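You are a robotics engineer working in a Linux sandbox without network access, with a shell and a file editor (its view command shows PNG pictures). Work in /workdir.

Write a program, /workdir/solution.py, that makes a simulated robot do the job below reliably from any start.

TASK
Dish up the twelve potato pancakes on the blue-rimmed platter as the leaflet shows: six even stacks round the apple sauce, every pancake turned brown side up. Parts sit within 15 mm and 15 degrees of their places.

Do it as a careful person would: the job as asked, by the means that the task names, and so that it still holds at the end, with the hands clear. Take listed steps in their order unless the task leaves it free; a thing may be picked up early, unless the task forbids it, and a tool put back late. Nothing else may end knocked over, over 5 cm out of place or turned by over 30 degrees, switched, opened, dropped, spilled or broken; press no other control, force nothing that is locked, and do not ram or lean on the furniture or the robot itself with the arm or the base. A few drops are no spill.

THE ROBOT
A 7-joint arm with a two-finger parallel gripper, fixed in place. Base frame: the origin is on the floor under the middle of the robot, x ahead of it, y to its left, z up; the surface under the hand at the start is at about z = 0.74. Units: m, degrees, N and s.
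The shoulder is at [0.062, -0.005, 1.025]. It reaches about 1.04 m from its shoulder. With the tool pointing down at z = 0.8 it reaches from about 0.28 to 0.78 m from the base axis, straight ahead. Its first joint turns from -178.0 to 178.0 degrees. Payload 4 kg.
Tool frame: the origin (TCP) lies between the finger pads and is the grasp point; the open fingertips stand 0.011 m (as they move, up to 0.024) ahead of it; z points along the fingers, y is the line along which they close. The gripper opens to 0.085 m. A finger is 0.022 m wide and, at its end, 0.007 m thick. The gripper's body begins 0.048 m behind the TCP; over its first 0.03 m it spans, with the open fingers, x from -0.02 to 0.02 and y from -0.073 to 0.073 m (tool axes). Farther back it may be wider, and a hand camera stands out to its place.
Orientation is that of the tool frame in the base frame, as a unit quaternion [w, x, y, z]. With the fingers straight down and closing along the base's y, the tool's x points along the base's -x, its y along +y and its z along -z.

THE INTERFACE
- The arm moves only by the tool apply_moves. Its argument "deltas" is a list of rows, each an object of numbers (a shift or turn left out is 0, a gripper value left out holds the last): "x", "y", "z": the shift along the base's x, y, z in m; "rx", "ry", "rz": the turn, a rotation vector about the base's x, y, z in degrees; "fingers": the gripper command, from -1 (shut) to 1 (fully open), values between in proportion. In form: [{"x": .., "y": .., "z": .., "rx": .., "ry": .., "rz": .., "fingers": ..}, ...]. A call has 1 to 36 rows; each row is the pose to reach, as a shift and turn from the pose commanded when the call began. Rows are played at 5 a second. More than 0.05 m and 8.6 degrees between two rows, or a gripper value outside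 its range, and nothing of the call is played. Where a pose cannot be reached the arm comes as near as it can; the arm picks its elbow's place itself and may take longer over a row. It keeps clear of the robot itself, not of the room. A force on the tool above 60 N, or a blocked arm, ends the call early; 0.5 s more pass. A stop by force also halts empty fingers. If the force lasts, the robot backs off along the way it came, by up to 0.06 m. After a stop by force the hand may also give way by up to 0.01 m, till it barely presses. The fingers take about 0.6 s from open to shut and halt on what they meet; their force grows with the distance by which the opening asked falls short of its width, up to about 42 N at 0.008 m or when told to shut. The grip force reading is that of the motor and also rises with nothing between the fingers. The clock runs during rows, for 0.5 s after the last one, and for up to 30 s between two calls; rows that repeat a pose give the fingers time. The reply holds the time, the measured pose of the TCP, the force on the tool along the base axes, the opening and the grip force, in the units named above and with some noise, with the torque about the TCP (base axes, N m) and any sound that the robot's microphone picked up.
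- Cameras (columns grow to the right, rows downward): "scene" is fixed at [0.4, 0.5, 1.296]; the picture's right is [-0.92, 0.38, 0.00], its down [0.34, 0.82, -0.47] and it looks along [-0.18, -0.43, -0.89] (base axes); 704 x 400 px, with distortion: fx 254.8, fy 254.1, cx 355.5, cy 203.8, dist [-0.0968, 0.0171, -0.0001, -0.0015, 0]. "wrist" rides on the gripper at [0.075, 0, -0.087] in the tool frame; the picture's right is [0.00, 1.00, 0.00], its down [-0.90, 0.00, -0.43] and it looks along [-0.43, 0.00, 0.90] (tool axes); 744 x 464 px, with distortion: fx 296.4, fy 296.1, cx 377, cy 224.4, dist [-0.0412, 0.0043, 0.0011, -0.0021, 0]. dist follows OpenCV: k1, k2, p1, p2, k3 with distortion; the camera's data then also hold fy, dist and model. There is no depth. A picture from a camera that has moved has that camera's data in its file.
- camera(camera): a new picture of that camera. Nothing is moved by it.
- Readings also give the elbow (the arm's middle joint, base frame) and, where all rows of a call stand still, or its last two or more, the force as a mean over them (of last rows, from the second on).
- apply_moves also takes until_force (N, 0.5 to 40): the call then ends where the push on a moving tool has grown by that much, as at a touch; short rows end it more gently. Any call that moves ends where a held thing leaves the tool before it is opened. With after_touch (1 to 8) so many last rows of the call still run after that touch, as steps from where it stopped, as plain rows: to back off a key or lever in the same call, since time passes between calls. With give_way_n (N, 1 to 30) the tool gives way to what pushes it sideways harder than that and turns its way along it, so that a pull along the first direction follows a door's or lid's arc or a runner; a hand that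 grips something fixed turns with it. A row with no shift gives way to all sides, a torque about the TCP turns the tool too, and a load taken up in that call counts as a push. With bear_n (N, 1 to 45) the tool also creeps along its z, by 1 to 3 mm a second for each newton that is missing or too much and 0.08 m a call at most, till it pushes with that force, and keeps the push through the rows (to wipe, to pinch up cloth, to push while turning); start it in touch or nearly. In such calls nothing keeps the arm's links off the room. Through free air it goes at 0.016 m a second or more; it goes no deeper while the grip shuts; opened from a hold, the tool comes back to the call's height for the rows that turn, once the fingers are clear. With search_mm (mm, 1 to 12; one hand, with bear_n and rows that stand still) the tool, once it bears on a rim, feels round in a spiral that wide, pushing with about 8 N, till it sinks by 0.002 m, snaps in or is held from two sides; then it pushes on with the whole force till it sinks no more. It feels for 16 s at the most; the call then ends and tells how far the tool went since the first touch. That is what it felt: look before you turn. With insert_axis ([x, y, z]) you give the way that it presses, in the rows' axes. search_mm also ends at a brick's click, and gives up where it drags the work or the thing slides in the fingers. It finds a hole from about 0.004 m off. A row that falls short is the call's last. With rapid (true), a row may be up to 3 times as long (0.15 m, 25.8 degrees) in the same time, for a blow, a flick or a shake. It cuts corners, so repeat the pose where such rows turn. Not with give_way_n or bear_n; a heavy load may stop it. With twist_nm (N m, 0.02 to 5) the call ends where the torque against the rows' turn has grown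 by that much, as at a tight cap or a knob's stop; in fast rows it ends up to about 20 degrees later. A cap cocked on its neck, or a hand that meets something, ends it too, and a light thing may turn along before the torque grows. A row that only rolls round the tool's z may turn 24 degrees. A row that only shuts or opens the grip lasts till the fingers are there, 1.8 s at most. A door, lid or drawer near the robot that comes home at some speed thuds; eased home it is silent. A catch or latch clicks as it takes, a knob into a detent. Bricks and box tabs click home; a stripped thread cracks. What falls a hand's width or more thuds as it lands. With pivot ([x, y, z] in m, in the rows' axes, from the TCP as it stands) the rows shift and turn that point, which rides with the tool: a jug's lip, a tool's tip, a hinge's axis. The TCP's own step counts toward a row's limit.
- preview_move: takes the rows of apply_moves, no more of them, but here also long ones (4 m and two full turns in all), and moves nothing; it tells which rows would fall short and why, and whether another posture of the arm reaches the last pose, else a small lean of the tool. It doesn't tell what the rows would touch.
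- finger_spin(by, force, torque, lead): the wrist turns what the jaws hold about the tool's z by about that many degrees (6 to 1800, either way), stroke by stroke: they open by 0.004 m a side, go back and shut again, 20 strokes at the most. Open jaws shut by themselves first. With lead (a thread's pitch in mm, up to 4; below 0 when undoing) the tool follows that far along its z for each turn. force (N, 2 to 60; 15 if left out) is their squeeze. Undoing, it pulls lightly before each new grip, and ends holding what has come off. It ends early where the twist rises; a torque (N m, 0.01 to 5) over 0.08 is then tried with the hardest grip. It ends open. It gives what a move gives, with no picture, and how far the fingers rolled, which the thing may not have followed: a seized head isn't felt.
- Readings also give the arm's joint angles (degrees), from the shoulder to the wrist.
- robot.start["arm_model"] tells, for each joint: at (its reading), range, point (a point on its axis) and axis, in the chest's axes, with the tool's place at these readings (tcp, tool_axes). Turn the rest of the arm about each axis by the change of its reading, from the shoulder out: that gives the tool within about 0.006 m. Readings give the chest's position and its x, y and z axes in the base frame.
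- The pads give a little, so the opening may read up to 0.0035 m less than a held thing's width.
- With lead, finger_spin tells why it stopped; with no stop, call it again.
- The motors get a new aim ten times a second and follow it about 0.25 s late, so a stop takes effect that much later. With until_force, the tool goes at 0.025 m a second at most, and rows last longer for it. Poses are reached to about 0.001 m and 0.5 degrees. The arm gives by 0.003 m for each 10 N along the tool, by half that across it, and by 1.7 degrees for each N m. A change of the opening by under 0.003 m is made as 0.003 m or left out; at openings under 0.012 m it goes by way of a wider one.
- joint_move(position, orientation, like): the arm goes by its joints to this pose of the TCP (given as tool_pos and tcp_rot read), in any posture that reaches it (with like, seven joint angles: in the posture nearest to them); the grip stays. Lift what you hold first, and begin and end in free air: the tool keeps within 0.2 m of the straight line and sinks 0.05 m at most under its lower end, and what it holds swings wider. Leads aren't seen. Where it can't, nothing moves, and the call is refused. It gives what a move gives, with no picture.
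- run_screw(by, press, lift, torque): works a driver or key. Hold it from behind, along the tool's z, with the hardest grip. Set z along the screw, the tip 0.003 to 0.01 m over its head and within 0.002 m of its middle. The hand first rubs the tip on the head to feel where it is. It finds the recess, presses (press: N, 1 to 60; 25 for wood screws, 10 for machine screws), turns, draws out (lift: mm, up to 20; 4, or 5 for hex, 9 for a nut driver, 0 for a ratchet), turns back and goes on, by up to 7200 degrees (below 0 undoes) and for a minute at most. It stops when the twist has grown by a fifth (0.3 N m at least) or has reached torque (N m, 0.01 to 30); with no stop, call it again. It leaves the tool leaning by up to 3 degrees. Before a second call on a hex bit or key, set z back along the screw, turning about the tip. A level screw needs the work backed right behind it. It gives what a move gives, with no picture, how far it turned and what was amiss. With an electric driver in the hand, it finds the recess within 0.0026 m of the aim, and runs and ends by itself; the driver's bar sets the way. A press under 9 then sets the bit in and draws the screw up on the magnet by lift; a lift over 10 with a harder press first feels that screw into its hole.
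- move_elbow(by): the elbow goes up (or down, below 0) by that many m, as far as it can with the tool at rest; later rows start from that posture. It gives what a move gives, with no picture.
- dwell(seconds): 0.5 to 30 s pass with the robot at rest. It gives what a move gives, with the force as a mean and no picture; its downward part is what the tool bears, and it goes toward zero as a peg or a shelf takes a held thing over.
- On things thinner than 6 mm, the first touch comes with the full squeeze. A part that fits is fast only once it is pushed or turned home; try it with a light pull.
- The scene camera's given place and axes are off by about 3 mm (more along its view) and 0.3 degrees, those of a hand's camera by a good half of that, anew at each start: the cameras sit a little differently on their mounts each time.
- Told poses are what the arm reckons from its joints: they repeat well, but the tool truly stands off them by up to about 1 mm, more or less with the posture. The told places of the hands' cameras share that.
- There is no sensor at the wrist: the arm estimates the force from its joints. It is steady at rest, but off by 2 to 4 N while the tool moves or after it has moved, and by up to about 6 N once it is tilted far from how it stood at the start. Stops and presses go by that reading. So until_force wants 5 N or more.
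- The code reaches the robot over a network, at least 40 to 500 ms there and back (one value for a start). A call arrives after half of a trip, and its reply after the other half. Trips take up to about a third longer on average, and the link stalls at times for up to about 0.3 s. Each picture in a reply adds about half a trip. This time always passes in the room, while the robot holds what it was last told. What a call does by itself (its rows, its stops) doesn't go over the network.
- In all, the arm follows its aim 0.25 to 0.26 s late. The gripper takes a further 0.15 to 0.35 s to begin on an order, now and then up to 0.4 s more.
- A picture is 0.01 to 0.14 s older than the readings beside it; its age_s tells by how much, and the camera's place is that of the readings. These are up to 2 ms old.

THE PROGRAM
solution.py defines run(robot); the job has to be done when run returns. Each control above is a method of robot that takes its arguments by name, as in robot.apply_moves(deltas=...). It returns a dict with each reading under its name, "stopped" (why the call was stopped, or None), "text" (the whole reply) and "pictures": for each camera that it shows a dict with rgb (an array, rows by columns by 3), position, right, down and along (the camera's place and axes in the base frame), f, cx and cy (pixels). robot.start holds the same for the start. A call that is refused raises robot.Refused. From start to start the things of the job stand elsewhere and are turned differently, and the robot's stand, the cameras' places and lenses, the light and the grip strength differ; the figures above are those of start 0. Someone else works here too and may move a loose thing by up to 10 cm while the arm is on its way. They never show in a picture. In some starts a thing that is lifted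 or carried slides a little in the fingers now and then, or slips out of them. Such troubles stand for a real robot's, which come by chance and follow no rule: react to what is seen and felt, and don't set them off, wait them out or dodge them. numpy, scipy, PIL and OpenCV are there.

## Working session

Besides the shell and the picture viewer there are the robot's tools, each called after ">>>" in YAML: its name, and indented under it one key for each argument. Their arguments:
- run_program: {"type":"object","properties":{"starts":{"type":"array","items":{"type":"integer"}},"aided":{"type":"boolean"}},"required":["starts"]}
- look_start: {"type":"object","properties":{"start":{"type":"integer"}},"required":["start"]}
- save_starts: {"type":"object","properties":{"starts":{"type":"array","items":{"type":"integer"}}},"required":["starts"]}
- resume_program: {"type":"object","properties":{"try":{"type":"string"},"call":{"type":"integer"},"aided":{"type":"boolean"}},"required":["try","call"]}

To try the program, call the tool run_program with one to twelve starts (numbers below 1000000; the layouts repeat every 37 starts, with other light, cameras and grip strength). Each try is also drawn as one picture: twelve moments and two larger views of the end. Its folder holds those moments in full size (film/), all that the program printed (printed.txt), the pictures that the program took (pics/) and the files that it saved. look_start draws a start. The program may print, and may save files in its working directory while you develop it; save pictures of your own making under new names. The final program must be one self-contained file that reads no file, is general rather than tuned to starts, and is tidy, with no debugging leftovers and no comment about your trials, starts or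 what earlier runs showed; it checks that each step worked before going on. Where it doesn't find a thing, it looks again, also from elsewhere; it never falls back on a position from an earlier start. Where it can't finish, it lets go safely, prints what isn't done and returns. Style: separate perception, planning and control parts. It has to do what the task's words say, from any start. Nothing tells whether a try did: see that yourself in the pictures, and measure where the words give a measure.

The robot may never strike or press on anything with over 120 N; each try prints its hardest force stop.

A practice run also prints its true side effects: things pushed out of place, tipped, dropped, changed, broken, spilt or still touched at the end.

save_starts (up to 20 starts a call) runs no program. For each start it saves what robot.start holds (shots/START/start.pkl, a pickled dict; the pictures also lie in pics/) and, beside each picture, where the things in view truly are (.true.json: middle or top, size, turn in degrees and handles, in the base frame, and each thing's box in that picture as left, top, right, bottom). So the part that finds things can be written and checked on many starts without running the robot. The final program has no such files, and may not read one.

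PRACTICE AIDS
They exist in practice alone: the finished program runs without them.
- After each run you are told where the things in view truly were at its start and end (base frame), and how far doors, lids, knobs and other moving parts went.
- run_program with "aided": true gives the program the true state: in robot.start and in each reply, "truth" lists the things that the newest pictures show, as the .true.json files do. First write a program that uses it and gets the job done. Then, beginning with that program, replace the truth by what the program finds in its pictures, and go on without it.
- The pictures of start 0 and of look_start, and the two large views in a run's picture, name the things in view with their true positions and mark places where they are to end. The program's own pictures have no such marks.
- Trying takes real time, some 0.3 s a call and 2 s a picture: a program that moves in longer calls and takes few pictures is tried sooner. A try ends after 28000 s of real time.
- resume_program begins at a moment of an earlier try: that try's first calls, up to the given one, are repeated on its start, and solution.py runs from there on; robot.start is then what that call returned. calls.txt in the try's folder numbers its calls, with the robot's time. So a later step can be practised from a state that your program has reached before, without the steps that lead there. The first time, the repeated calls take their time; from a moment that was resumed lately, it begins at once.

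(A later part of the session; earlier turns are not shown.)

```bash
cd /workdir; python3 my/picks.py '011_*' | sed -E 's/ +/ /g' | awk '/^011/||/because|slip|grip|where|None/|| $0 ~ /g [0-2]\./' | cut -c1-170
```

```text
011_start1
95 plat t0/0 z781 dz 0.7 1.0 F -1.3 -1.8 g 2.6 n2 [-1.1 0. 2.9 0.6] true [1. 0. 0.8] tilt 1 
198 plat t10/-10 z782 dz 0.2 1.0 F -0.7 2.2 g 3.7 n1 None true [-0.4 -0.4 1.4] tilt 0 
237 plat t10/-10 z782 dz 0.3 1.4 F -1.1 1.2 g 2.9 n1 the load slipped out of the fingers.
285 plat t0/0 z781 dz 0.3 1.6 F -0.2 2.1 g 4.4 n1 None true [ 0.4 -0.3 1.7] tilt 0 
384 plat t10/-10 z782 dz -0.4 1.5 F -0.4 2.2 g 3.0 n1 None true [-0.2 0. 1.8] tilt 0 
011_start2
96 plat t0/0 z781 dz -0.3 0.4 F 0.9 2.0 g 3.9 n1 the load slipped out of the fingers.
124 plat t10/10 z782 dz -0.3 0.9 F 1.4 2.2 g 2.7 n2 [-0. 0. -0.2 -4. ] true [ 2.9 -0.3 1.7] tilt 0 
189 TURN the thing to take is not where it was s
232 plat t10/-10 z782 dz -0.3 0.4 F 1.1 4.0 g 4.0 n1 None true [1.8 0.1 0.3] tilt 0 
272 plat t0/0 z781 dz -0.7 -0.5 F -0.3 0.4 g 2.7 n2 [-0.3 0. -0.3 -1.6] true [ 1.8 -0.3 -0.1] tilt 0 
293 TURN the thing to take is not where it was s
375 TURN the thing to take is not where it was s
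399 TURN the thing to take is not where it was s
421 TURN the thing to take is not where it was s
444 TURN t60/60 z779 dz -0.1 0.4 F -1.4 -0.5 g 3.8 n1 None true [1.1 0.1 2.7] tilt 66 
483 TURN t45/-45 z782 dz 0.1 -0.1 F 1.2 -0.6 g 2.0 n2 [-1. 0. -2.5 -0.8] true [-1.2 0.2 0.8] tilt 66 
011_start22
117 plat t10/-10 z782 dz 0.0 0.8 F 0.7 0.4 g 2.8 n2 [-2.5 0. 1.7 1.2] true [-0. 0.1 1.2] tilt 1 
160 plat t0/0 z763 dz -0.7 0.3 F -1.2 0.5 g 3.3 n1 None true [-0.4 -0.2 3.3] tilt 0 
218 TURN t50/-50 z781 dz 0.9 0.7 F -2.2 -3.4 g 1.5 n3 [ 1.4 0. -0.7 -0.6] true [-0.3 -0.1 1. ] tilt 66 
238 plat t10/-10 z782 dz 0.0 1.0 F -0.9 1.9 g 3.4 n1 None true [-0.6 -0.2 1.5] tilt 1 
276 plat t10/-10 z782 dz 0.4 1.4 F 1.5 2.6 g 4.1 n1 None true [-1.7 -0.1 1.3] tilt 0 
315 plat t10/-10 z782 dz 0.8 1.3 F -0.2 0.6 g 3.9 n1 None true [-0.8 -0.1 1.2] tilt 0 
011_start3
161 TURN t45/-45 z782 dz 0.3 -0.2 F -0.1 -1.4 g 2.0 n2 [ 0.4 0. -1. 0.7] true [ 0.7 0.8 -0.9] tilt 66 
182 plat t0/0 z781 dz -0.3 0.6 F 1.8 2.8 g 3.3 n1 None true [ 1.4 -0.8 1.1] tilt 0 
260 plat t10/-10 z782 dz 0.2 1.1 F 1.0 3.2 g 3.2 n1 None true [ 0.2 -0.2 1.2] tilt 0 
280 plat t21/10 z773 dz -0.2 -0.2 F 0.0 0.5 g 2.3 n2 [1. 0. 0.5 4.6] true [ 0.4 -0.7 0.4] tilt 2 
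320 plat t10/-10 z782 dz 0.4 1.4 F 1.9 4.2 g 3.2 n1 None true [-0.9 -0.2 1.7] tilt 0 
360 plat t0/0 z781 dz 0.1 -0.0 F 1.9 1.2 g 2.4 n2 [-1.3 0. 0.1 -1.5] true [ 0.4 -1.6 -0.9] tilt 1 
011_start32
97 platter the thing to take is not where it was s
139 plat t1/-30 z775 dz 0.4 0.1 F -2.5 -0.6 g 2.1 n2 [-1.1 0. -1. 2.3] true [-1.3 0. 1.3] tilt 5 
161 plat t16/30 z775 dz 0.1 1.1 F -2.7 0.8 g 2.8 n1 [-0.8 0. 0.9 1.7] true [-1.2 0.2 1.1] tilt 1 
183 plat t0/0 z763 dz 0.4 1.1 F -0.2 0.9 g 4.0 n1 None true [ 0.8 -0.6 1.3] tilt 1 
258 plat t0/0 z781 dz -0.0 -0.6 F -0.3 0.5 g 1.6 n2 None true [ 0.3 -0.7 -1.3] tilt 0 
280 TURN t50/-50 z781 dz 0.1 0.0 F -1.6 -2.4 g 2.0 n2 [ 2.4 0. 0.2 -3.9] true [-0.6 0.4 1. ] tilt 66 
300 plat t10/-10 z782 dz 0.1 1.0 F 1.0 1.8 g 3.0 n1 None true [-0.5 -0.1 1.3] tilt 0 
339 plat t10/-10 z782 dz 0.0 -0.1 F 0.0 1.2 g 1.6 n2 None true [ 0.7 -0.2 -0.2] tilt 0 
380 plat t10/-10 z782 dz -0.4 1.2 F 0.6 2.4 g 4.5 n1 the load slipped out of the fingers.
408 plat t0/0 z781 dz -0.6 -0.8 F -0.3 -2.2 g 1.6 n2 [ 3.4 0. -2. 7.1] true [-0.6 -0.1 -0.7] tilt 1 
011_start4
35 plat t0/0 z781 dz -0.2 0.6 F -2.2 -2.4 g 2.8 n2 [-0.4 0. 1.2 -1. ] true [1. 0.6 0.8] tilt 0 
56 plat t10/-10 z782 dz 0.0 1.0 F -1.4 1.1 g 3.5 n1 the load slipped out of the fingers.
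206 plat t0/0 z781 dz 0.8 1.9 F -1.5 1.2 g 4.1 n1 None true [-1.5 -0.3 1.8] tilt 0 
245 plat t10/-10 z782 dz -0.2 -0.8 F -1.7 -0.6 g 3.0 n3 None true [ 0.7 -0. -1.1] tilt 1 
344 TURN t50/-50 z781 dz 0.1 -0.4 F -3.4 -2.2 g 2.9 n3 [ 2. 0. -0.4 0.2] true [ 1. -0. 1.3] tilt 66 
385 plat t10/-10 z782 dz -0.3 0.8 F -1.7 1.3 g 4.7 n1 None true [0.4 0.2 0.3] tilt 0 
```

```bash
cd /workdir; wc -l my/src/*.py; cat my/src/0_head.py
```

```text
  218 my/src/0_head.py
  439 my/src/1_perception.py
  372 my/src/2_planning.py
  130 my/src/3_control.py
  262 my/src/4_job.py
 1421 total
"""Dish up twelve potato pancakes in six stacks round the apple sauce, brown side up.

The order is the leaflet's: the cup goes to the middle of the platter, then come a
ring of six pancakes and a second ring on top.  A pancake that lies pale side up is
taken with the hand leaning one way, stood on a rack with the hand leaning the other
way, and left to tip over; then it is served like the others.

Parts: shared geometry, perception, planning, control, and the job itself.
Lengths are in m, angles in degrees, places in the base frame.
"""
from contextlib import suppress
from dataclasses import dataclass, field, replace
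from functools import cache

import cv2
import numpy as np
from scipy.optimize import least_squares
from scipy.spatial.transform import Rotation

# ============================================================================
# Shared geometry
# ============================================================================

UP = np.array([0.0, 0.0, 1.0])

TABLE = 0.74
RACK_TOP = TABLE + 0.018
RACK_HALF = np.array([0.137, 0.092])
PLATTER_FLOOR = TABLE + 0.006
PLATTER_RIM = TABLE + 0.016
PLATTER_RADIUS = 0.135
PLATTER_FLAT_RADIUS = 0.112
BLUE_BAND_RADIUS, BLUE_BAND_Z = 0.1265, TABLE + 0.0135
CAKE_RADIUS, CAKE_THICKNESS = 0.029, 0.012
CUP_RADIUS, CUP_HEIGHT = 0.027, 0.040
SAUCE_RADIUS, SAUCE_ABOVE_MIDDLE = 0.0225, 0.018
LEAFLET_HALF_WIDTH, LEAFLET_DEPTH, LEAFLET_HEIGHT, LEAFLET_LEAN = 0.21, 0.20, 0.27, 26.0

STACKS, LAYERS = 6, 2
RING_RADIUS = 0.081

FULL_OPENING, OPEN, CLOSED_ON_CAKE = 0.085, 0.072, 0.052
PAD_HALF_WIDTH = 0.011
CAMERA_IN_TOOL = np.array([0.075, 0.0, -0.087])


class Setback(Exception):
    """A step did not work out; the job looks again and goes on from what it sees."""


def unit(vector):
    return vector / np.linalg.norm(vector, axis=-1, keepdims=True)


def bearing(degrees):
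    """Level unit vector(s) that point to the given compass angle(s)."""
    angle = np.radians(degrees)
    return np.stack([np.cos(angle), np.sin(angle), np.zeros_like(angle)], axis=-1)


def heading_of(vector):
    return np.degrees(np.arctan2(vector[..., 1], vector[..., 0]))


def angle_between(a, b):
    return np.degrees(np.arccos(np.clip(np.sum(a * b, axis=-1), -1.0, 1.0)))


def level_distance(a, b):
    return np.linalg.norm(np.asarray(a)[..., :2] - np.asarray(b)[..., :2], axis=-1)


def at_height(point, z):
    return np.array([point[0], point[1], z])


def plane_axes(normal):
    """Two unit vectors that span the plane across `normal`; the first is level."""
    first = np.cross(UP, normal)
    first = unit(first) if np.linalg.norm(first) > 1e-6 else np.array([1.0, 0.0, 0.0])
    return first, np.cross(normal, first)


def hand_axes(heading, tilt):
    """Tool axes, as columns: pointing down, camera toward `heading`, then leaned to raise the camera."""
    heading, tilt = np.broadcast_arrays(heading, np.radians(tilt))
    ahead, sin, cos = bearing(heading), np.sin(tilt)[..., None], np.cos(tilt)[..., None]
    x, z = cos * ahead + sin * UP, sin * ahead - cos * UP
    return np.stack([x, np.cross(z, x), z], axis=-1)


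@dataclass
class Pose:
    """Place and axes (as columns) of the tool; either one pose or a batch of them."""
    place: np.ndarray
    axes: np.ndarray

    def __getitem__(self, index):
        return Pose(self.place[index], self.axes[index])

    def shifted(self, by):
        return Pose(self.place + by, self.axes)

    def to_base(self, points):
        return points @ np.swapaxes(self.axes, -1, -2) + self.place[..., None, :]


@dataclass
class Hold:
    """How a thing sits in the hand: its middle in the tool frame, and the hand's tilt that levels it."""
    centre: np.ndarray
    tilt: float
    is_cup: bool = False

    @property
    def normal(self):
        return hand_axes(0.0, self.tilt)[2]

    def rim(self):
        """Points round the thing's upper and lower edge, in the tool frame."""
        radius, height = (CUP_RADIUS, CUP_HEIGHT) if self.is_cup else (CAKE_RADIUS, CAKE_THICKNESS)
        ring = radius * bearing(np.arange(0, 360, 30))
        return self.centre + np.vstack([ring + height / 2 * UP, ring - height / 2 * UP]) @ hand_axes(0.0, self.tilt)


@dataclass(eq=False)
class Pancake:
    """A pancake, or a stack of `layers`: middle and upward normal of the top one."""
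    centre: np.ndarray
    normal: np.ndarray
    brown_up: bool = True
    layers: int = 1
    misfit: float = 0.0
    seen_by: int = 0

    @property
    def tilt(self):
        return angle_between(self.normal, UP)


@dataclass(eq=False)
class Placed:
    """Where a rack's middle or the middle of the leaflet's front edge is, and its heading."""
    centre: np.ndarray
    heading: float

    def local(self, points):
        offset = np.asarray(points)[..., :2] - self.centre[:2]
        return np.stack([offset @ bearing(self.heading + turn)[:2] for turn in (0, 90)], axis=-1)


@dataclass
class Scene:
    """What the robot believes to be on the table."""
    platter: np.ndarray = None
    cup: np.ndarray = None
    leaflet: Placed = None
    racks: list = field(default_factory=list)
    pancakes: list = field(default_factory=list)

    def on_platter(self, point):
        return level_distance(point, self.platter) < PLATTER_FLAT_RADIUS

    def without(self, thing):
        """The scene once the cup, a pancake or the top of a stack has been taken away."""
        if not isinstance(thing, Pancake):
            return replace(self, cup=None)
        rest = [cake for cake in self.pancakes if cake is not thing]
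        if thing.layers > 1:
            rest.append(Pancake(thing.centre - CAKE_THICKNESS * UP, UP, layers=thing.layers - 1))
        return replace(self, pancakes=rest)

    def with_pancake_at(self, place):
        """The scene once a pancake has been laid at `place`, on whatever lay there."""
        under = [cake for cake in self.pancakes if level_distance(cake.centre, place) < CAKE_RADIUS]
        top = Pancake(place, UP, layers=1 + sum(cake.layers for cake in under))
        return replace(self, pancakes=[cake for cake in self.pancakes if cake not in under] + [top])


def fingertip(opening):
    """How far the fingertips stand ahead of the TCP; they advance as they close."""
    link = 0.0571
    return np.sqrt(link ** 2 - (opening / 2 - 0.005) ** 2) - 0.032


def prism(outline, x_from, x_to):
    return np.array([(x, y, z) for y, z in outline for x in (x_from, x_to)])


def block(x_from, x_to, half_y, z_from, z_to):
    return prism([(y, z) for y in (-half_y, half_y) for z in (z_from, z_to)], x_from, x_to)


def finger_parts(opening):
    """Corners of the two fingers, in the tool frame."""
    y, z = opening / 2, fingertip(opening)
    outline = [(y, z), (y + 0.007, z), (y + 0.014, z - 0.009), (y + 0.014, z - 0.038), (y, z - 0.038)]
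    finger = prism(outline, -PAD_HALF_WIDTH, PAD_HALF_WIDTH)
    return [finger, finger * [1, -1, 1]]


def knuckle_parts(opening):
    """Corners of the links behind the fingers and of the palm, in the tool frame."""
    y, z = opening / 2, fingertip(opening)
    outline = [(y + 0.002, z - 0.036), (y + 0.018, z - 0.036), (y + 0.031, z - 0.043),
               (0.07, -0.09), (0.0, -0.09), (0.0, -0.07)]
    links = prism(outline, -0.02, 0.02)
    return [links, links * [1, -1, 1], block(-0.02, 0.02, 0.022, -0.09, -0.048)]


def wrist_parts():
    """Corners of the rest of the hand: connector, camera, its housing and the wrist tube."""
    camera = np.array([(x, y, z) for y in (-0.016, 0.016)
                       for x, z in ((0.089, -0.081), (0.097, -0.102), (0.04, -0.125), (0.06, -0.092))])
    tube = np.vstack([radius * bearing(np.arange(0, 360, 45)) + z * UP
                      for radius, z in ((0.04, -0.10), (0.05, -0.35))])
    return [block(-0.056, -0.03, 0.016, -0.12, -0.08), camera, block(0.03, 0.082, 0.05, -0.165, -0.14), tube]
```

```bash
cd /workdir; cat my/src/1_perception.py
```

```text
# ============================================================================
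# Perception
# ============================================================================

FOOD_WARMTH = 0.26      # colour measures, all relative to the green of the table
BLUE_WARMTH = -0.35
BROWN_REDNESS = 0.29
SAUCE_YELLOWNESS = 0.32
DOUBTFUL_MISFIT, WORST_MISFIT = 0.3, 0.45
MOST_SWELL = 2.0        # mm
SQUEEZED_LOOK = np.array([-0.001, 0.002, -1.0])     # how far a squeezed pancake seems to have slid


class View:
    """One picture, its camera model and the colour measures taken from it."""

    def __init__(self, picture, tool=None, opening=FULL_OPENING):
        self.origin = np.array(picture["position"], float)
        self.axes = np.array([picture[name] for name in ("right", "down", "along")], float)
        self.focal = np.array([picture["f"], picture.get("fy", picture["f"])])
        self.principal = np.array([picture["cx"], picture["cy"]])
        self.distortion = np.array(picture.get("dist", np.zeros(5)), float)
        rgb = cv2.GaussianBlur(np.asarray(picture["rgb"], np.float32), (0, 0), 0.8)
        self.clear = np.ones(rgb.shape[:2], np.float32)
        if tool is not None:
            self._mask_hand(tool, opening)
        red, green, blue = cv2.split(np.log(rgb + 6))
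        redness, yellowness = red - green, green - blue
        table = self._table_colour(redness, yellowness, rgb[..., 1])
        redness, yellowness = redness - table[0], yellowness - table[1]
        off_green = cv2.GaussianBlur(np.hypot(redness, yellowness), (0, 0), 1.0)
        red_cut_off, green_cut_off = cv2.split(np.clip((rgb[..., :2] - 238) / 12, 0, 1))
        self.redness = redness + red_cut_off * np.maximum(0.16 - redness, 0)
        self.yellowness = yellowness + green_cut_off * 0.12
        self.warmth = self.redness + self.yellowness
        self.food = ((self.warmth > FOOD_WARMTH) & (rgb[..., 0] > 0.7 * table[2])).astype(np.float32)
        self.blue = (self.warmth < BLUE_WARMTH).astype(np.float32)
        self.green = (off_green < 0.11).astype(np.float32)
        ridges = cv2.morphologyEx(red, cv2.MORPH_TOPHAT, np.ones((7, 7), np.uint8))
        self.wire = np.clip(ridges / 0.15, 0, 1) * (1 - np.maximum(self.food, self.blue))

    def _mask_hand(self, tool, opening):
        for corners in finger_parts(opening) + knuckle_parts(opening):
            local = (tool.to_base(corners) - self.origin) @ self.axes.T
            pixels = local[:, :2] / local[:, 2:] * self.focal + self.principal
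            cv2.fillConvexPoly(self.clear, cv2.convexHull(pixels.astype(np.int32)), 0)
        self.clear = cv2.erode(self.clear, np.ones((13, 13), np.uint8))

    def _table_colour(self, redness, yellowness, brightness):
        """The commonest greenish colour; it serves as the picture's white balance."""
        greenish = ((yellowness - redness > 0.1) & (yellowness > 0.03) & (yellowness < 0.4)
                    & (redness < 0.17) & (brightness > 40) & (brightness < 215) & (self.clear > 0))
        if greenish.sum() < 500:
            return 0.0, 0.22, 100.0
        return [np.median(measure[greenish]) for measure in (redness, yellowness, brightness)]

    def project(self, points):
        """Pixels of base-frame points; points outside the lens's field land far off the picture."""
        local = (points - self.origin) @ self.axes.T
        depth = np.maximum(local[..., 2], 1e-4)
        x, y = local[..., 0] / depth, local[..., 1] / depth
        k1, k2, p1, p2, k3 = self.distortion
        r2 = np.minimum(x * x + y * y, 10.0)
        radial = 1 + r2 * (k1 + r2 * (k2 + r2 * k3))
        bent = np.stack([x * radial + 2 * p1 * x * y + p2 * (r2 + 2 * x * x),
                         y * radial + 2 * p2 * x * y + p1 * (r2 + 2 * y * y)], axis=-1)
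        return np.where((r2 < 4.0)[..., None], bent * self.focal + self.principal, -1e3)

    def sample(self, points, *measures):
        """Whether each point is in clear view, then the named measures there."""
        pixels = np.atleast_2d(self.project(points).T).T.astype(np.float32)
        pixels = pixels.reshape(-1, *pixels.shape[-2:]) if pixels.ndim < 3 else pixels
        values = [cv2.remap(getattr(self, name), pixels, None, cv2.INTER_LINEAR).reshape(points.shape[:-1])
                  for name in ("clear", *measures)]
        return [values[0] > 0.99, *values[1:]]

    def shows(self, centre, radius=0.035):
        """The share of a level ring round `centre` that is in clear view."""
        return self.sample(centre + radius * bearing(np.arange(0, 360, 20)))[0].mean()


class Grid:
    """A square map of the table, seen from above."""

    def __init__(self, centre, reach, cell):
        self.cell = cell
        self.corner = np.asarray(centre[:2]) - reach
        self.size = int(round(2 * reach / cell)) + 1
        self.xy = self.corner + cell * np.moveaxis(np.indices((self.size, self.size)), 0, -1)

    def points(self, z):
        return np.dstack([self.xy, np.full(self.xy.shape[:2], z)])

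    def index(self, points):
        cells = np.clip(np.rint((points[..., :2] - self.corner) / self.cell), 0, self.size - 1).astype(int)
        return cells[..., 0], cells[..., 1]

    def paint(self, views, measure, z):
        """A measure's mean over the views on the plane at height z, and where it is known."""
        total, count = np.zeros((2, self.size, self.size), np.float32)
        points = self.points(z)
        for view in views:
            clear, values = view.sample(points, measure)
            total += clear * values
            count += clear
        return total / np.maximum(count, 1), count > 0

    def match(self, image, *zones):
        """For each cell, the weighted means of `image` over (weight, mask) zones centred there."""
        kernel = sum(weight * mask / mask.sum() for weight, mask in zones)
        return cv2.filter2D(image.astype(np.float32), -1, kernel.astype(np.float32),
                            borderType=cv2.BORDER_CONSTANT)

    def offsets(self, reach):
        cells = int(reach / self.cell)
        return self.cell * (np.moveaxis(np.indices((2 * cells + 1,) * 2), 0, -1) - cells)

    def peak(self, score):
        index = np.unravel_index(np.argmax(score), score.shape)
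        return self.xy[index], float(score[index])


def find_platter(views, near, reach):
    """The middle of the platter's floor, from its blue band; None if too little of that shows."""
    grid = Grid(near, reach + PLATTER_RADIUS, 0.002)
    blue, _ = grid.paint(views, "blue", BLUE_BAND_Z)
    off_band = np.abs(np.linalg.norm(grid.offsets(0.15), axis=-1) - BLUE_BAND_RADIUS)
    centre, score = grid.peak(grid.match(blue, (1, off_band < 0.005), (-1, (off_band > 0.012) & (off_band < 0.02))))
    if score < 0.2:
        return None
    band = grid.xy[(blue > 0.4) & (np.abs(level_distance(grid.xy, centre) - BLUE_BAND_RADIUS) < 0.01)]
    if np.linalg.norm(unit(band - centre).mean(axis=0)) > 0.85:
        return None
    fit = least_squares(lambda c: 1000 * (level_distance(band, c) - BLUE_BAND_RADIUS), centre, x_scale=0.001)
    return at_height(fit.x, PLATTER_FLOOR)


def best_placement(grid, image, zones_of, reach, headings, allowed):
    """Where and how turned a pattern of zones fits `image` best, and how well."""
    offsets = grid.offsets(reach)

    def best_at(heading):
        local = Placed(np.zeros(2), heading).local(offsets)
        centre, score = grid.peak(np.where(allowed, grid.match(image, *zones_of(local)), -np.inf))
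        return score, Placed(at_height(centre, TABLE), heading)

    _, coarse = max(map(best_at, headings), key=lambda result: result[0])
    return max(map(best_at, coarse.heading + np.arange(-2.0, 2.1, 1.0)), key=lambda result: result[0])


def find_rack(views, near, reach, avoid=()):
    """A rack within `reach` of `near`: a wire frame with wires inside it and none outside."""
    grid = Grid(near, reach + 0.19, 0.003)
    wire, known = grid.paint(views, "wire", RACK_TOP - 0.002)

    def zones(local):
        outside = np.max(np.abs(local) - RACK_HALF, axis=-1)
        return ((0.5, np.abs(outside + 0.002) < 0.003), (0.5, outside < -0.005),
                (-1, (outside > 0.004) & (outside < 0.016)))

    allowed = known & (level_distance(grid.xy, near) < reach)
    for other in avoid:
        allowed &= level_distance(grid.xy, other) > 0.18
    if not allowed.any():
        return None
    score, rack = best_placement(grid, wire, zones, 0.19, np.arange(0, 180, 4.0), allowed)
    return rack if score > 0.12 else None


def find_leaflet(views, platter):
    """The leaflet's front edge: a straight border behind the platter, with table before and beside it."""
    grid = Grid(platter, 0.75, 0.005)
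    green, known = grid.paint(views, "green", TABLE)

    def zones(local):
        behind, aside = local[..., 0], np.abs(local[..., 1]) - LEAFLET_HALF_WIDTH
        return ((0.4, (aside < 0) & (behind < -0.003) & (behind > -0.025)),
                (-0.4, (aside < 0) & (behind > 0.003) & (behind < 0.025)),
                (0.2, (aside > 0.012) & (aside < 0.04) & (np.abs(behind - 0.01) < 0.015)))

    outward = heading_of(platter)
    allowed = ((grid.xy - platter[:2]) @ bearing(outward)[:2] > 0.12) & (level_distance(grid.xy, platter) < 0.5)
    score, leaflet = best_placement(grid, known * (2 * green - 1), zones, 0.26,
                                    outward + np.arange(-60, 61, 4.0), allowed)
    return leaflet if score > 0.55 else None


def find_blobs(views, near, reach):
    """Places where something of a pancake's or the sauce's colour and size may lie."""
    grid = Grid(near, reach + 0.06, 0.002)
    points = grid.points(RACK_TOP + 0.005)
    distance = np.linalg.norm(grid.offsets(0.05), axis=-1)
    blobs = []
    for view in views:
        clear, food = view.sample(points, "food")
        score = grid.match(food * clear, (1, distance < 0.02), (-1, (distance > 0.038) & (distance < 0.048)))
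        score = cv2.GaussianBlur(score, (0, 0), 2.0)
        peaks = (score > 0.25) & (score >= cv2.dilate(score, np.ones((17, 17), np.uint8)))
        blobs += zip(score[peaks], points[peaks])
    blobs.sort(key=lambda blob: -blob[0])
    return [place for _, place in blobs if level_distance(place, near) < reach]


class Outline:
    """The edge of a round thing in several views, as sight lines that graze it."""

    SPOKES = np.arange(0, 360, 7.5)
    RADII = np.arange(0.0, 0.046, 0.0005)
    FAN = np.radians(np.arange(-80, 81, 8))

    def __init__(self, views, centre):
        origins, planes, ends, self.spokes_in_view = [], [], [], 0
        for view in views:
            across, along = plane_axes(unit(centre - view.origin))
            spokes = bearing(self.SPOKES)[:, :2] @ np.array([across, along])
            clear, warmth = view.sample(centre + self.RADII[:, None] * spokes[:, None], "warmth")
            if clear[:, :30].mean() < 0.7:
                continue
            half_core = np.clip(0.5 * np.median(warmth[clear & (self.RADII < 0.012)]), 0.2, 0.42)
            last = np.argmax(np.cumsum(clear * np.clip((warmth - half_core) / 0.1, -1.5, 1), axis=1), axis=1)
            beyond = np.minimum(last + 5, len(self.RADII) - 1)
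            in_view = clear[np.arange(len(last)), beyond] & clear[np.arange(len(last)), last]
            found = in_view & (last > 4) & (last < len(self.RADII) - 4)
            self.spokes_in_view += in_view.sum()
            edge = centre + (self.RADII[last[found], None] + 0.00025) * spokes[found]
            sight = unit(edge - view.origin)
            sideways = unit(np.cross(sight, spokes[found]))
            outward = np.cross(sideways, sight)
            planes.append(np.cos(self.FAN)[:, None] * outward[:, None] + np.sin(self.FAN)[:, None] * sideways[:, None])
            ends.append(edge)
            origins.append(view.origin)
        self.origins = origins
        self.planes = np.concatenate(planes) if planes else np.zeros((0, len(self.FAN), 3))
        self.offsets = np.einsum("nkj,nj->nk", self.planes, np.concatenate(ends) if ends else np.zeros((0, 3)))

    def __len__(self):
        return len(self.planes)

    def gaps(self, centre, normal, radius, height, rounding):
        """By how many mm each sight line passes outside a cylinder with rounded edges."""
        axial = np.abs(self.planes @ normal)
        extent = ((radius - rounding) * np.sqrt(np.maximum(1 - axial ** 2, 1e-9))
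                  + (height / 2 - rounding) * axial + rounding)
        return 1000 * np.max(self.offsets - self.planes @ centre - extent, axis=1)

    def fit(self, shape, start, scale, firmness=0.0):
        """Fit the values that `shape` turns into a cylinder; `firmness` ties them to their start.

        Blur makes bright things look a little larger, so a common swell is fitted too.  Gives the
        values and the misfit: 0 where all the visible edge lies on the model, 1 where none does.
        """
        def residuals(steps):
            gaps = self.gaps(*shape(start + scale * steps[1:])) - MOST_SWELL * np.tanh(steps[0] / MOST_SWELL)
            return np.r_[gaps / np.sqrt(1 + (gaps / 2.0) ** 2), 1.5 * steps[0], firmness * steps[1:]]

        result = least_squares(residuals, np.zeros(len(start) + 1), xtol=1e-3, ftol=1e-3, max_nfev=30)
        agreement = np.sum(1 - (result.fun[:len(self)] / 2.0) ** 2)
        return start + scale * result.x[1:], 1 - agreement / max(self.spokes_in_view, 1)


def cake_shape(centre, normal, layers=1):
    """The cylinder that a pancake fills, or a stack with that pancake on top."""
    return (centre - (layers - 1) * CAKE_THICKNESS / 2 * normal, normal,
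            CAKE_RADIUS + 0.0005, layers * CAKE_THICKNESS, 0.004)


def sauce_shape(cup):
    return cup + SAUCE_ABOVE_MIDDLE * UP, UP, SAUCE_RADIUS, 0.0, 0.0


def is_deep_yellow(views, place):
    """Whether the food at `place` is yellower than any pancake, at least where it doesn't shine."""
    disc = place + np.arange(0.002, 0.018, 0.002)[:, None, None] * bearing(np.arange(0, 360, 15))
    samples = [view.sample(disc, "food", "yellowness", "redness") for view in views]
    excess = np.concatenate([(yellow - red)[clear & (food > 0.5)] for clear, food, yellow, red in samples])
    return len(excess) > 20 and np.percentile(excess, 90) > SAUCE_YELLOWNESS


def is_on_table(views, place):
    """Whether the table's green shows round `place`."""
    ring = place + np.array([0.04, 0.05, 0.06])[:, None, None] * bearing(np.arange(0, 360, 10))
    return any(np.mean(np.multiply(*view.sample(ring, "green"))) > 0.2 for view in views)


def fit_cup(views, guess, scene):
    """The middle of the upright cup near `guess`, or None; its sauce is yellower and smaller than a pancake."""
    fits = []
    for floor in [PLATTER_FLOOR] if scene.on_platter(guess) else floors_at(scene, guess):
        centre, misfit = at_height(guess, floor + CUP_HEIGHT / 2), 1.0
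        for _ in range(3):
            outline = Outline(views, sauce_shape(centre)[0])
            if len(outline) >= 20:
                place, misfit = outline.fit(lambda v: sauce_shape(at_height(v, centre[2])), centre[:2], 0.001)
                centre = at_height(place, centre[2])
        fits.append((misfit, len(outline.origins), centre))
    misfit, seen_by, centre = min(fits, key=lambda fit: fit[0])
    expected = is_deep_yellow(views, guess) or (scene.cup is not None and level_distance(scene.cup, centre) < 0.015)
    return centre if (expected and misfit < 0.55) or (seen_by > 1 and misfit < 0.21) else None


def floors_at(scene, place):
    """The heights of what may bear a thing at `place`."""
    if scene.on_platter(place):
        return PLATTER_FLOOR + CAKE_THICKNESS * np.arange(3)
    if any(np.all(np.abs(rack.local(place)) < RACK_HALF - 0.015) for rack in scene.racks):
        return np.array([RACK_TOP])
    return np.array([TABLE, RACK_TOP])


def fit_flat(outline, guess, scene):
    """The level pancake or stack that fits the outline best."""
    fits = []
    for index, floor in enumerate(floors_at(scene, guess)):
        z, layers = floor + CAKE_THICKNESS / 2, 1 + index * scene.on_platter(guess)
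        values, misfit = outline.fit(lambda v: cake_shape(at_height(v, z), UP, layers), guess[:2], 0.001)
        fits.append(Pancake(at_height(values, z), UP, layers=layers, misfit=misfit))
    return min(fits, key=lambda fit: fit.misfit)


def fit_leaning(outline, guess, scene):
    """The freely turned pancake that fits the outline best, set down on a floor that is near enough."""
    def normal(values):
        return Rotation.from_rotvec([values[3], values[4], 0.0]).apply(UP)

    values, misfit = min((outline.fit(lambda v: cake_shape(v[:3], normal(v)), np.r_[guess, 0.6 * lean[:2]],
                                      np.array([0.001, 0.001, 0.001, 0.04, 0.04]))
                          for lean in bearing(np.arange(0, 360, 90))), key=lambda fit: fit[1])
    cake = Pancake(values[:3], normal(values) * np.sign(normal(values)[2]), misfit=misfit)
    tilt = np.radians(cake.tilt)
    lowest = cake.centre[2] - (CAKE_RADIUS - 0.004) * np.sin(tilt) - 0.002 * np.cos(tilt) - 0.003
    rise = min(floors_at(scene, cake.centre) - lowest, key=abs)
    if abs(rise) < 0.008:
        sight = np.mean(outline.origins, axis=0) - cake.centre
        cake.centre = cake.centre + rise * sight / sight[2]
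    elif rise > 0:
        cake.misfit = 1.0
    return cake


def face_redness(views, centre, normal):
    """How red the face is that `normal` points out of, in the views that show it; else None."""
    face = (centre + normal * CAKE_THICKNESS / 2 + np.array([0.005, 0.011, 0.017])[:, None, None]
            * (bearing(np.arange(0, 360, 20))[:, :2] @ np.array(plane_axes(normal))))
    values = [redness[clear] for view in views if angle_between(unit(view.origin - centre), normal) < 80
              for clear, redness in [view.sample(face, "redness")]]
    values = np.concatenate(values) if values else []
    return np.percentile(values, 65) if len(values) > 15 else None


def fit_pancake(views, guess, scene):
    """The pancake or stack near `guess`, flat if that explains its outline; or None."""
    cake = None
    for _ in range(3):
        outline = Outline(views, guess)
        if len(outline) < 20:
            return None
        cake = fit_flat(outline, guess, scene)
        if len(outline.origins) > 1 and cake.misfit > 0.15:
            leaning = fit_leaning(outline, guess, scene)
            if leaning.tilt > 8 and leaning.misfit < cake.misfit - 0.1:
                cake = leaning
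        moved, guess = np.linalg.norm(cake.centre - guess), cake.centre
        if moved < 0.003:
            break
    if cake.misfit > (WORST_MISFIT if cake.tilt < 60 else DOUBTFUL_MISFIT) or cake.centre[2] > TABLE + 0.06:
        return None
    redness = face_redness(views, cake.centre, cake.normal)
    if redness is None:
        cake.normal = -cake.normal
        redness = face_redness(views, cake.centre, cake.normal)
    if redness is None:
        return None
    return replace(cake, brown_up=redness > BROWN_REDNESS, seen_by=len(outline.origins))


def is_behind_leaflet(scene, place):
    if scene.leaflet is None:
        return False
    behind, aside = scene.leaflet.local(place)
    return behind > 0 and abs(aside) < LEAFLET_HALF_WIDTH + 0.5 * behind


def find_food(views, near, reach, scene):
    """The pancakes within `reach` of `near`, and the cup if it is there too."""
    pancakes, cup, tried = [], None, []
    for place in find_blobs(views, near, reach):
        if (any(level_distance(place, other) < 0.012 for other in tried) or is_behind_leaflet(scene, place)
                or any(level_distance(place, cake.centre) < 0.025 for cake in pancakes)):
            continue
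        tried.append(place)
        if level_distance(place, scene.platter) > PLATTER_RADIUS + CAKE_RADIUS and not is_on_table(views, place):
            continue
        if cup is None:
            cup = fit_cup(views, place, scene)
        if is_deep_yellow(views, place) or (cup is not None and level_distance(cup, place) < CUP_RADIUS):
            continue
        cake = fit_pancake(views, place, scene)
        if cake and all(np.linalg.norm(cake.centre - other.centre) > 0.02 for other in pancakes):
            pancakes.append(cake)
    return [cake for cake in pancakes if cup is None or level_distance(cake.centre, cup) > CUP_RADIUS], cup


def lies_as_believed(view, thing):
    """Whether a close picture shows the pancake, or the cup, where it is believed to be."""
    def shape(shift):
        if isinstance(thing, Pancake):
            return cake_shape(thing.centre + at_height(shift, 0.0), thing.normal, thing.layers)
        return sauce_shape(thing + at_height(shift, 0.0))

    outline = Outline([view], shape(np.zeros(2))[0])
    if len(outline) < 10:
        return False
    shift, misfit = outline.fit(shape, np.zeros(2), 0.001, firmness=0.3)
    return misfit < 0.65 and np.linalg.norm(shift) < 0.008


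def platter_has_moved(view, platter):
    """Whether the picture shows no blue band where it should."""
    radii = BLUE_BAND_RADIUS + np.arange(-0.004, 0.0041, 0.002)
    band = at_height(platter, BLUE_BAND_Z) + radii[:, None, None] * bearing(np.arange(0, 360, 3))
    clear, blue, food = view.sample(band, "blue", "food")
    in_view = clear.all(axis=0) & (food.max(axis=0) < 0.5)
    return in_view.sum() > 8 and np.mean(blue.max(axis=0)[in_view] > 0.5) < 0.5


def fit_in_hand(view, tool, hold):
    """How the held pancake sits between the pads now, where it may have slid or turned; None if unclear."""
    def slid(by):
        return replace(hold, centre=hold.centre + [by[0], 0.0, by[1]], tilt=hold.tilt + by[2])

    def shape(by):
        return cake_shape(tool.place + tool.axes @ slid(by).centre, tool.axes @ slid(by).normal)

    outline = Outline([view], shape(np.zeros(3))[0])
    if len(outline) < 16:
        return None
    by, misfit = outline.fit(shape, np.zeros(3), np.array([0.001, 0.001, 2.0]), firmness=0.3)
    return slid(by - SQUEEZED_LOOK) if misfit < 0.6 else None
```

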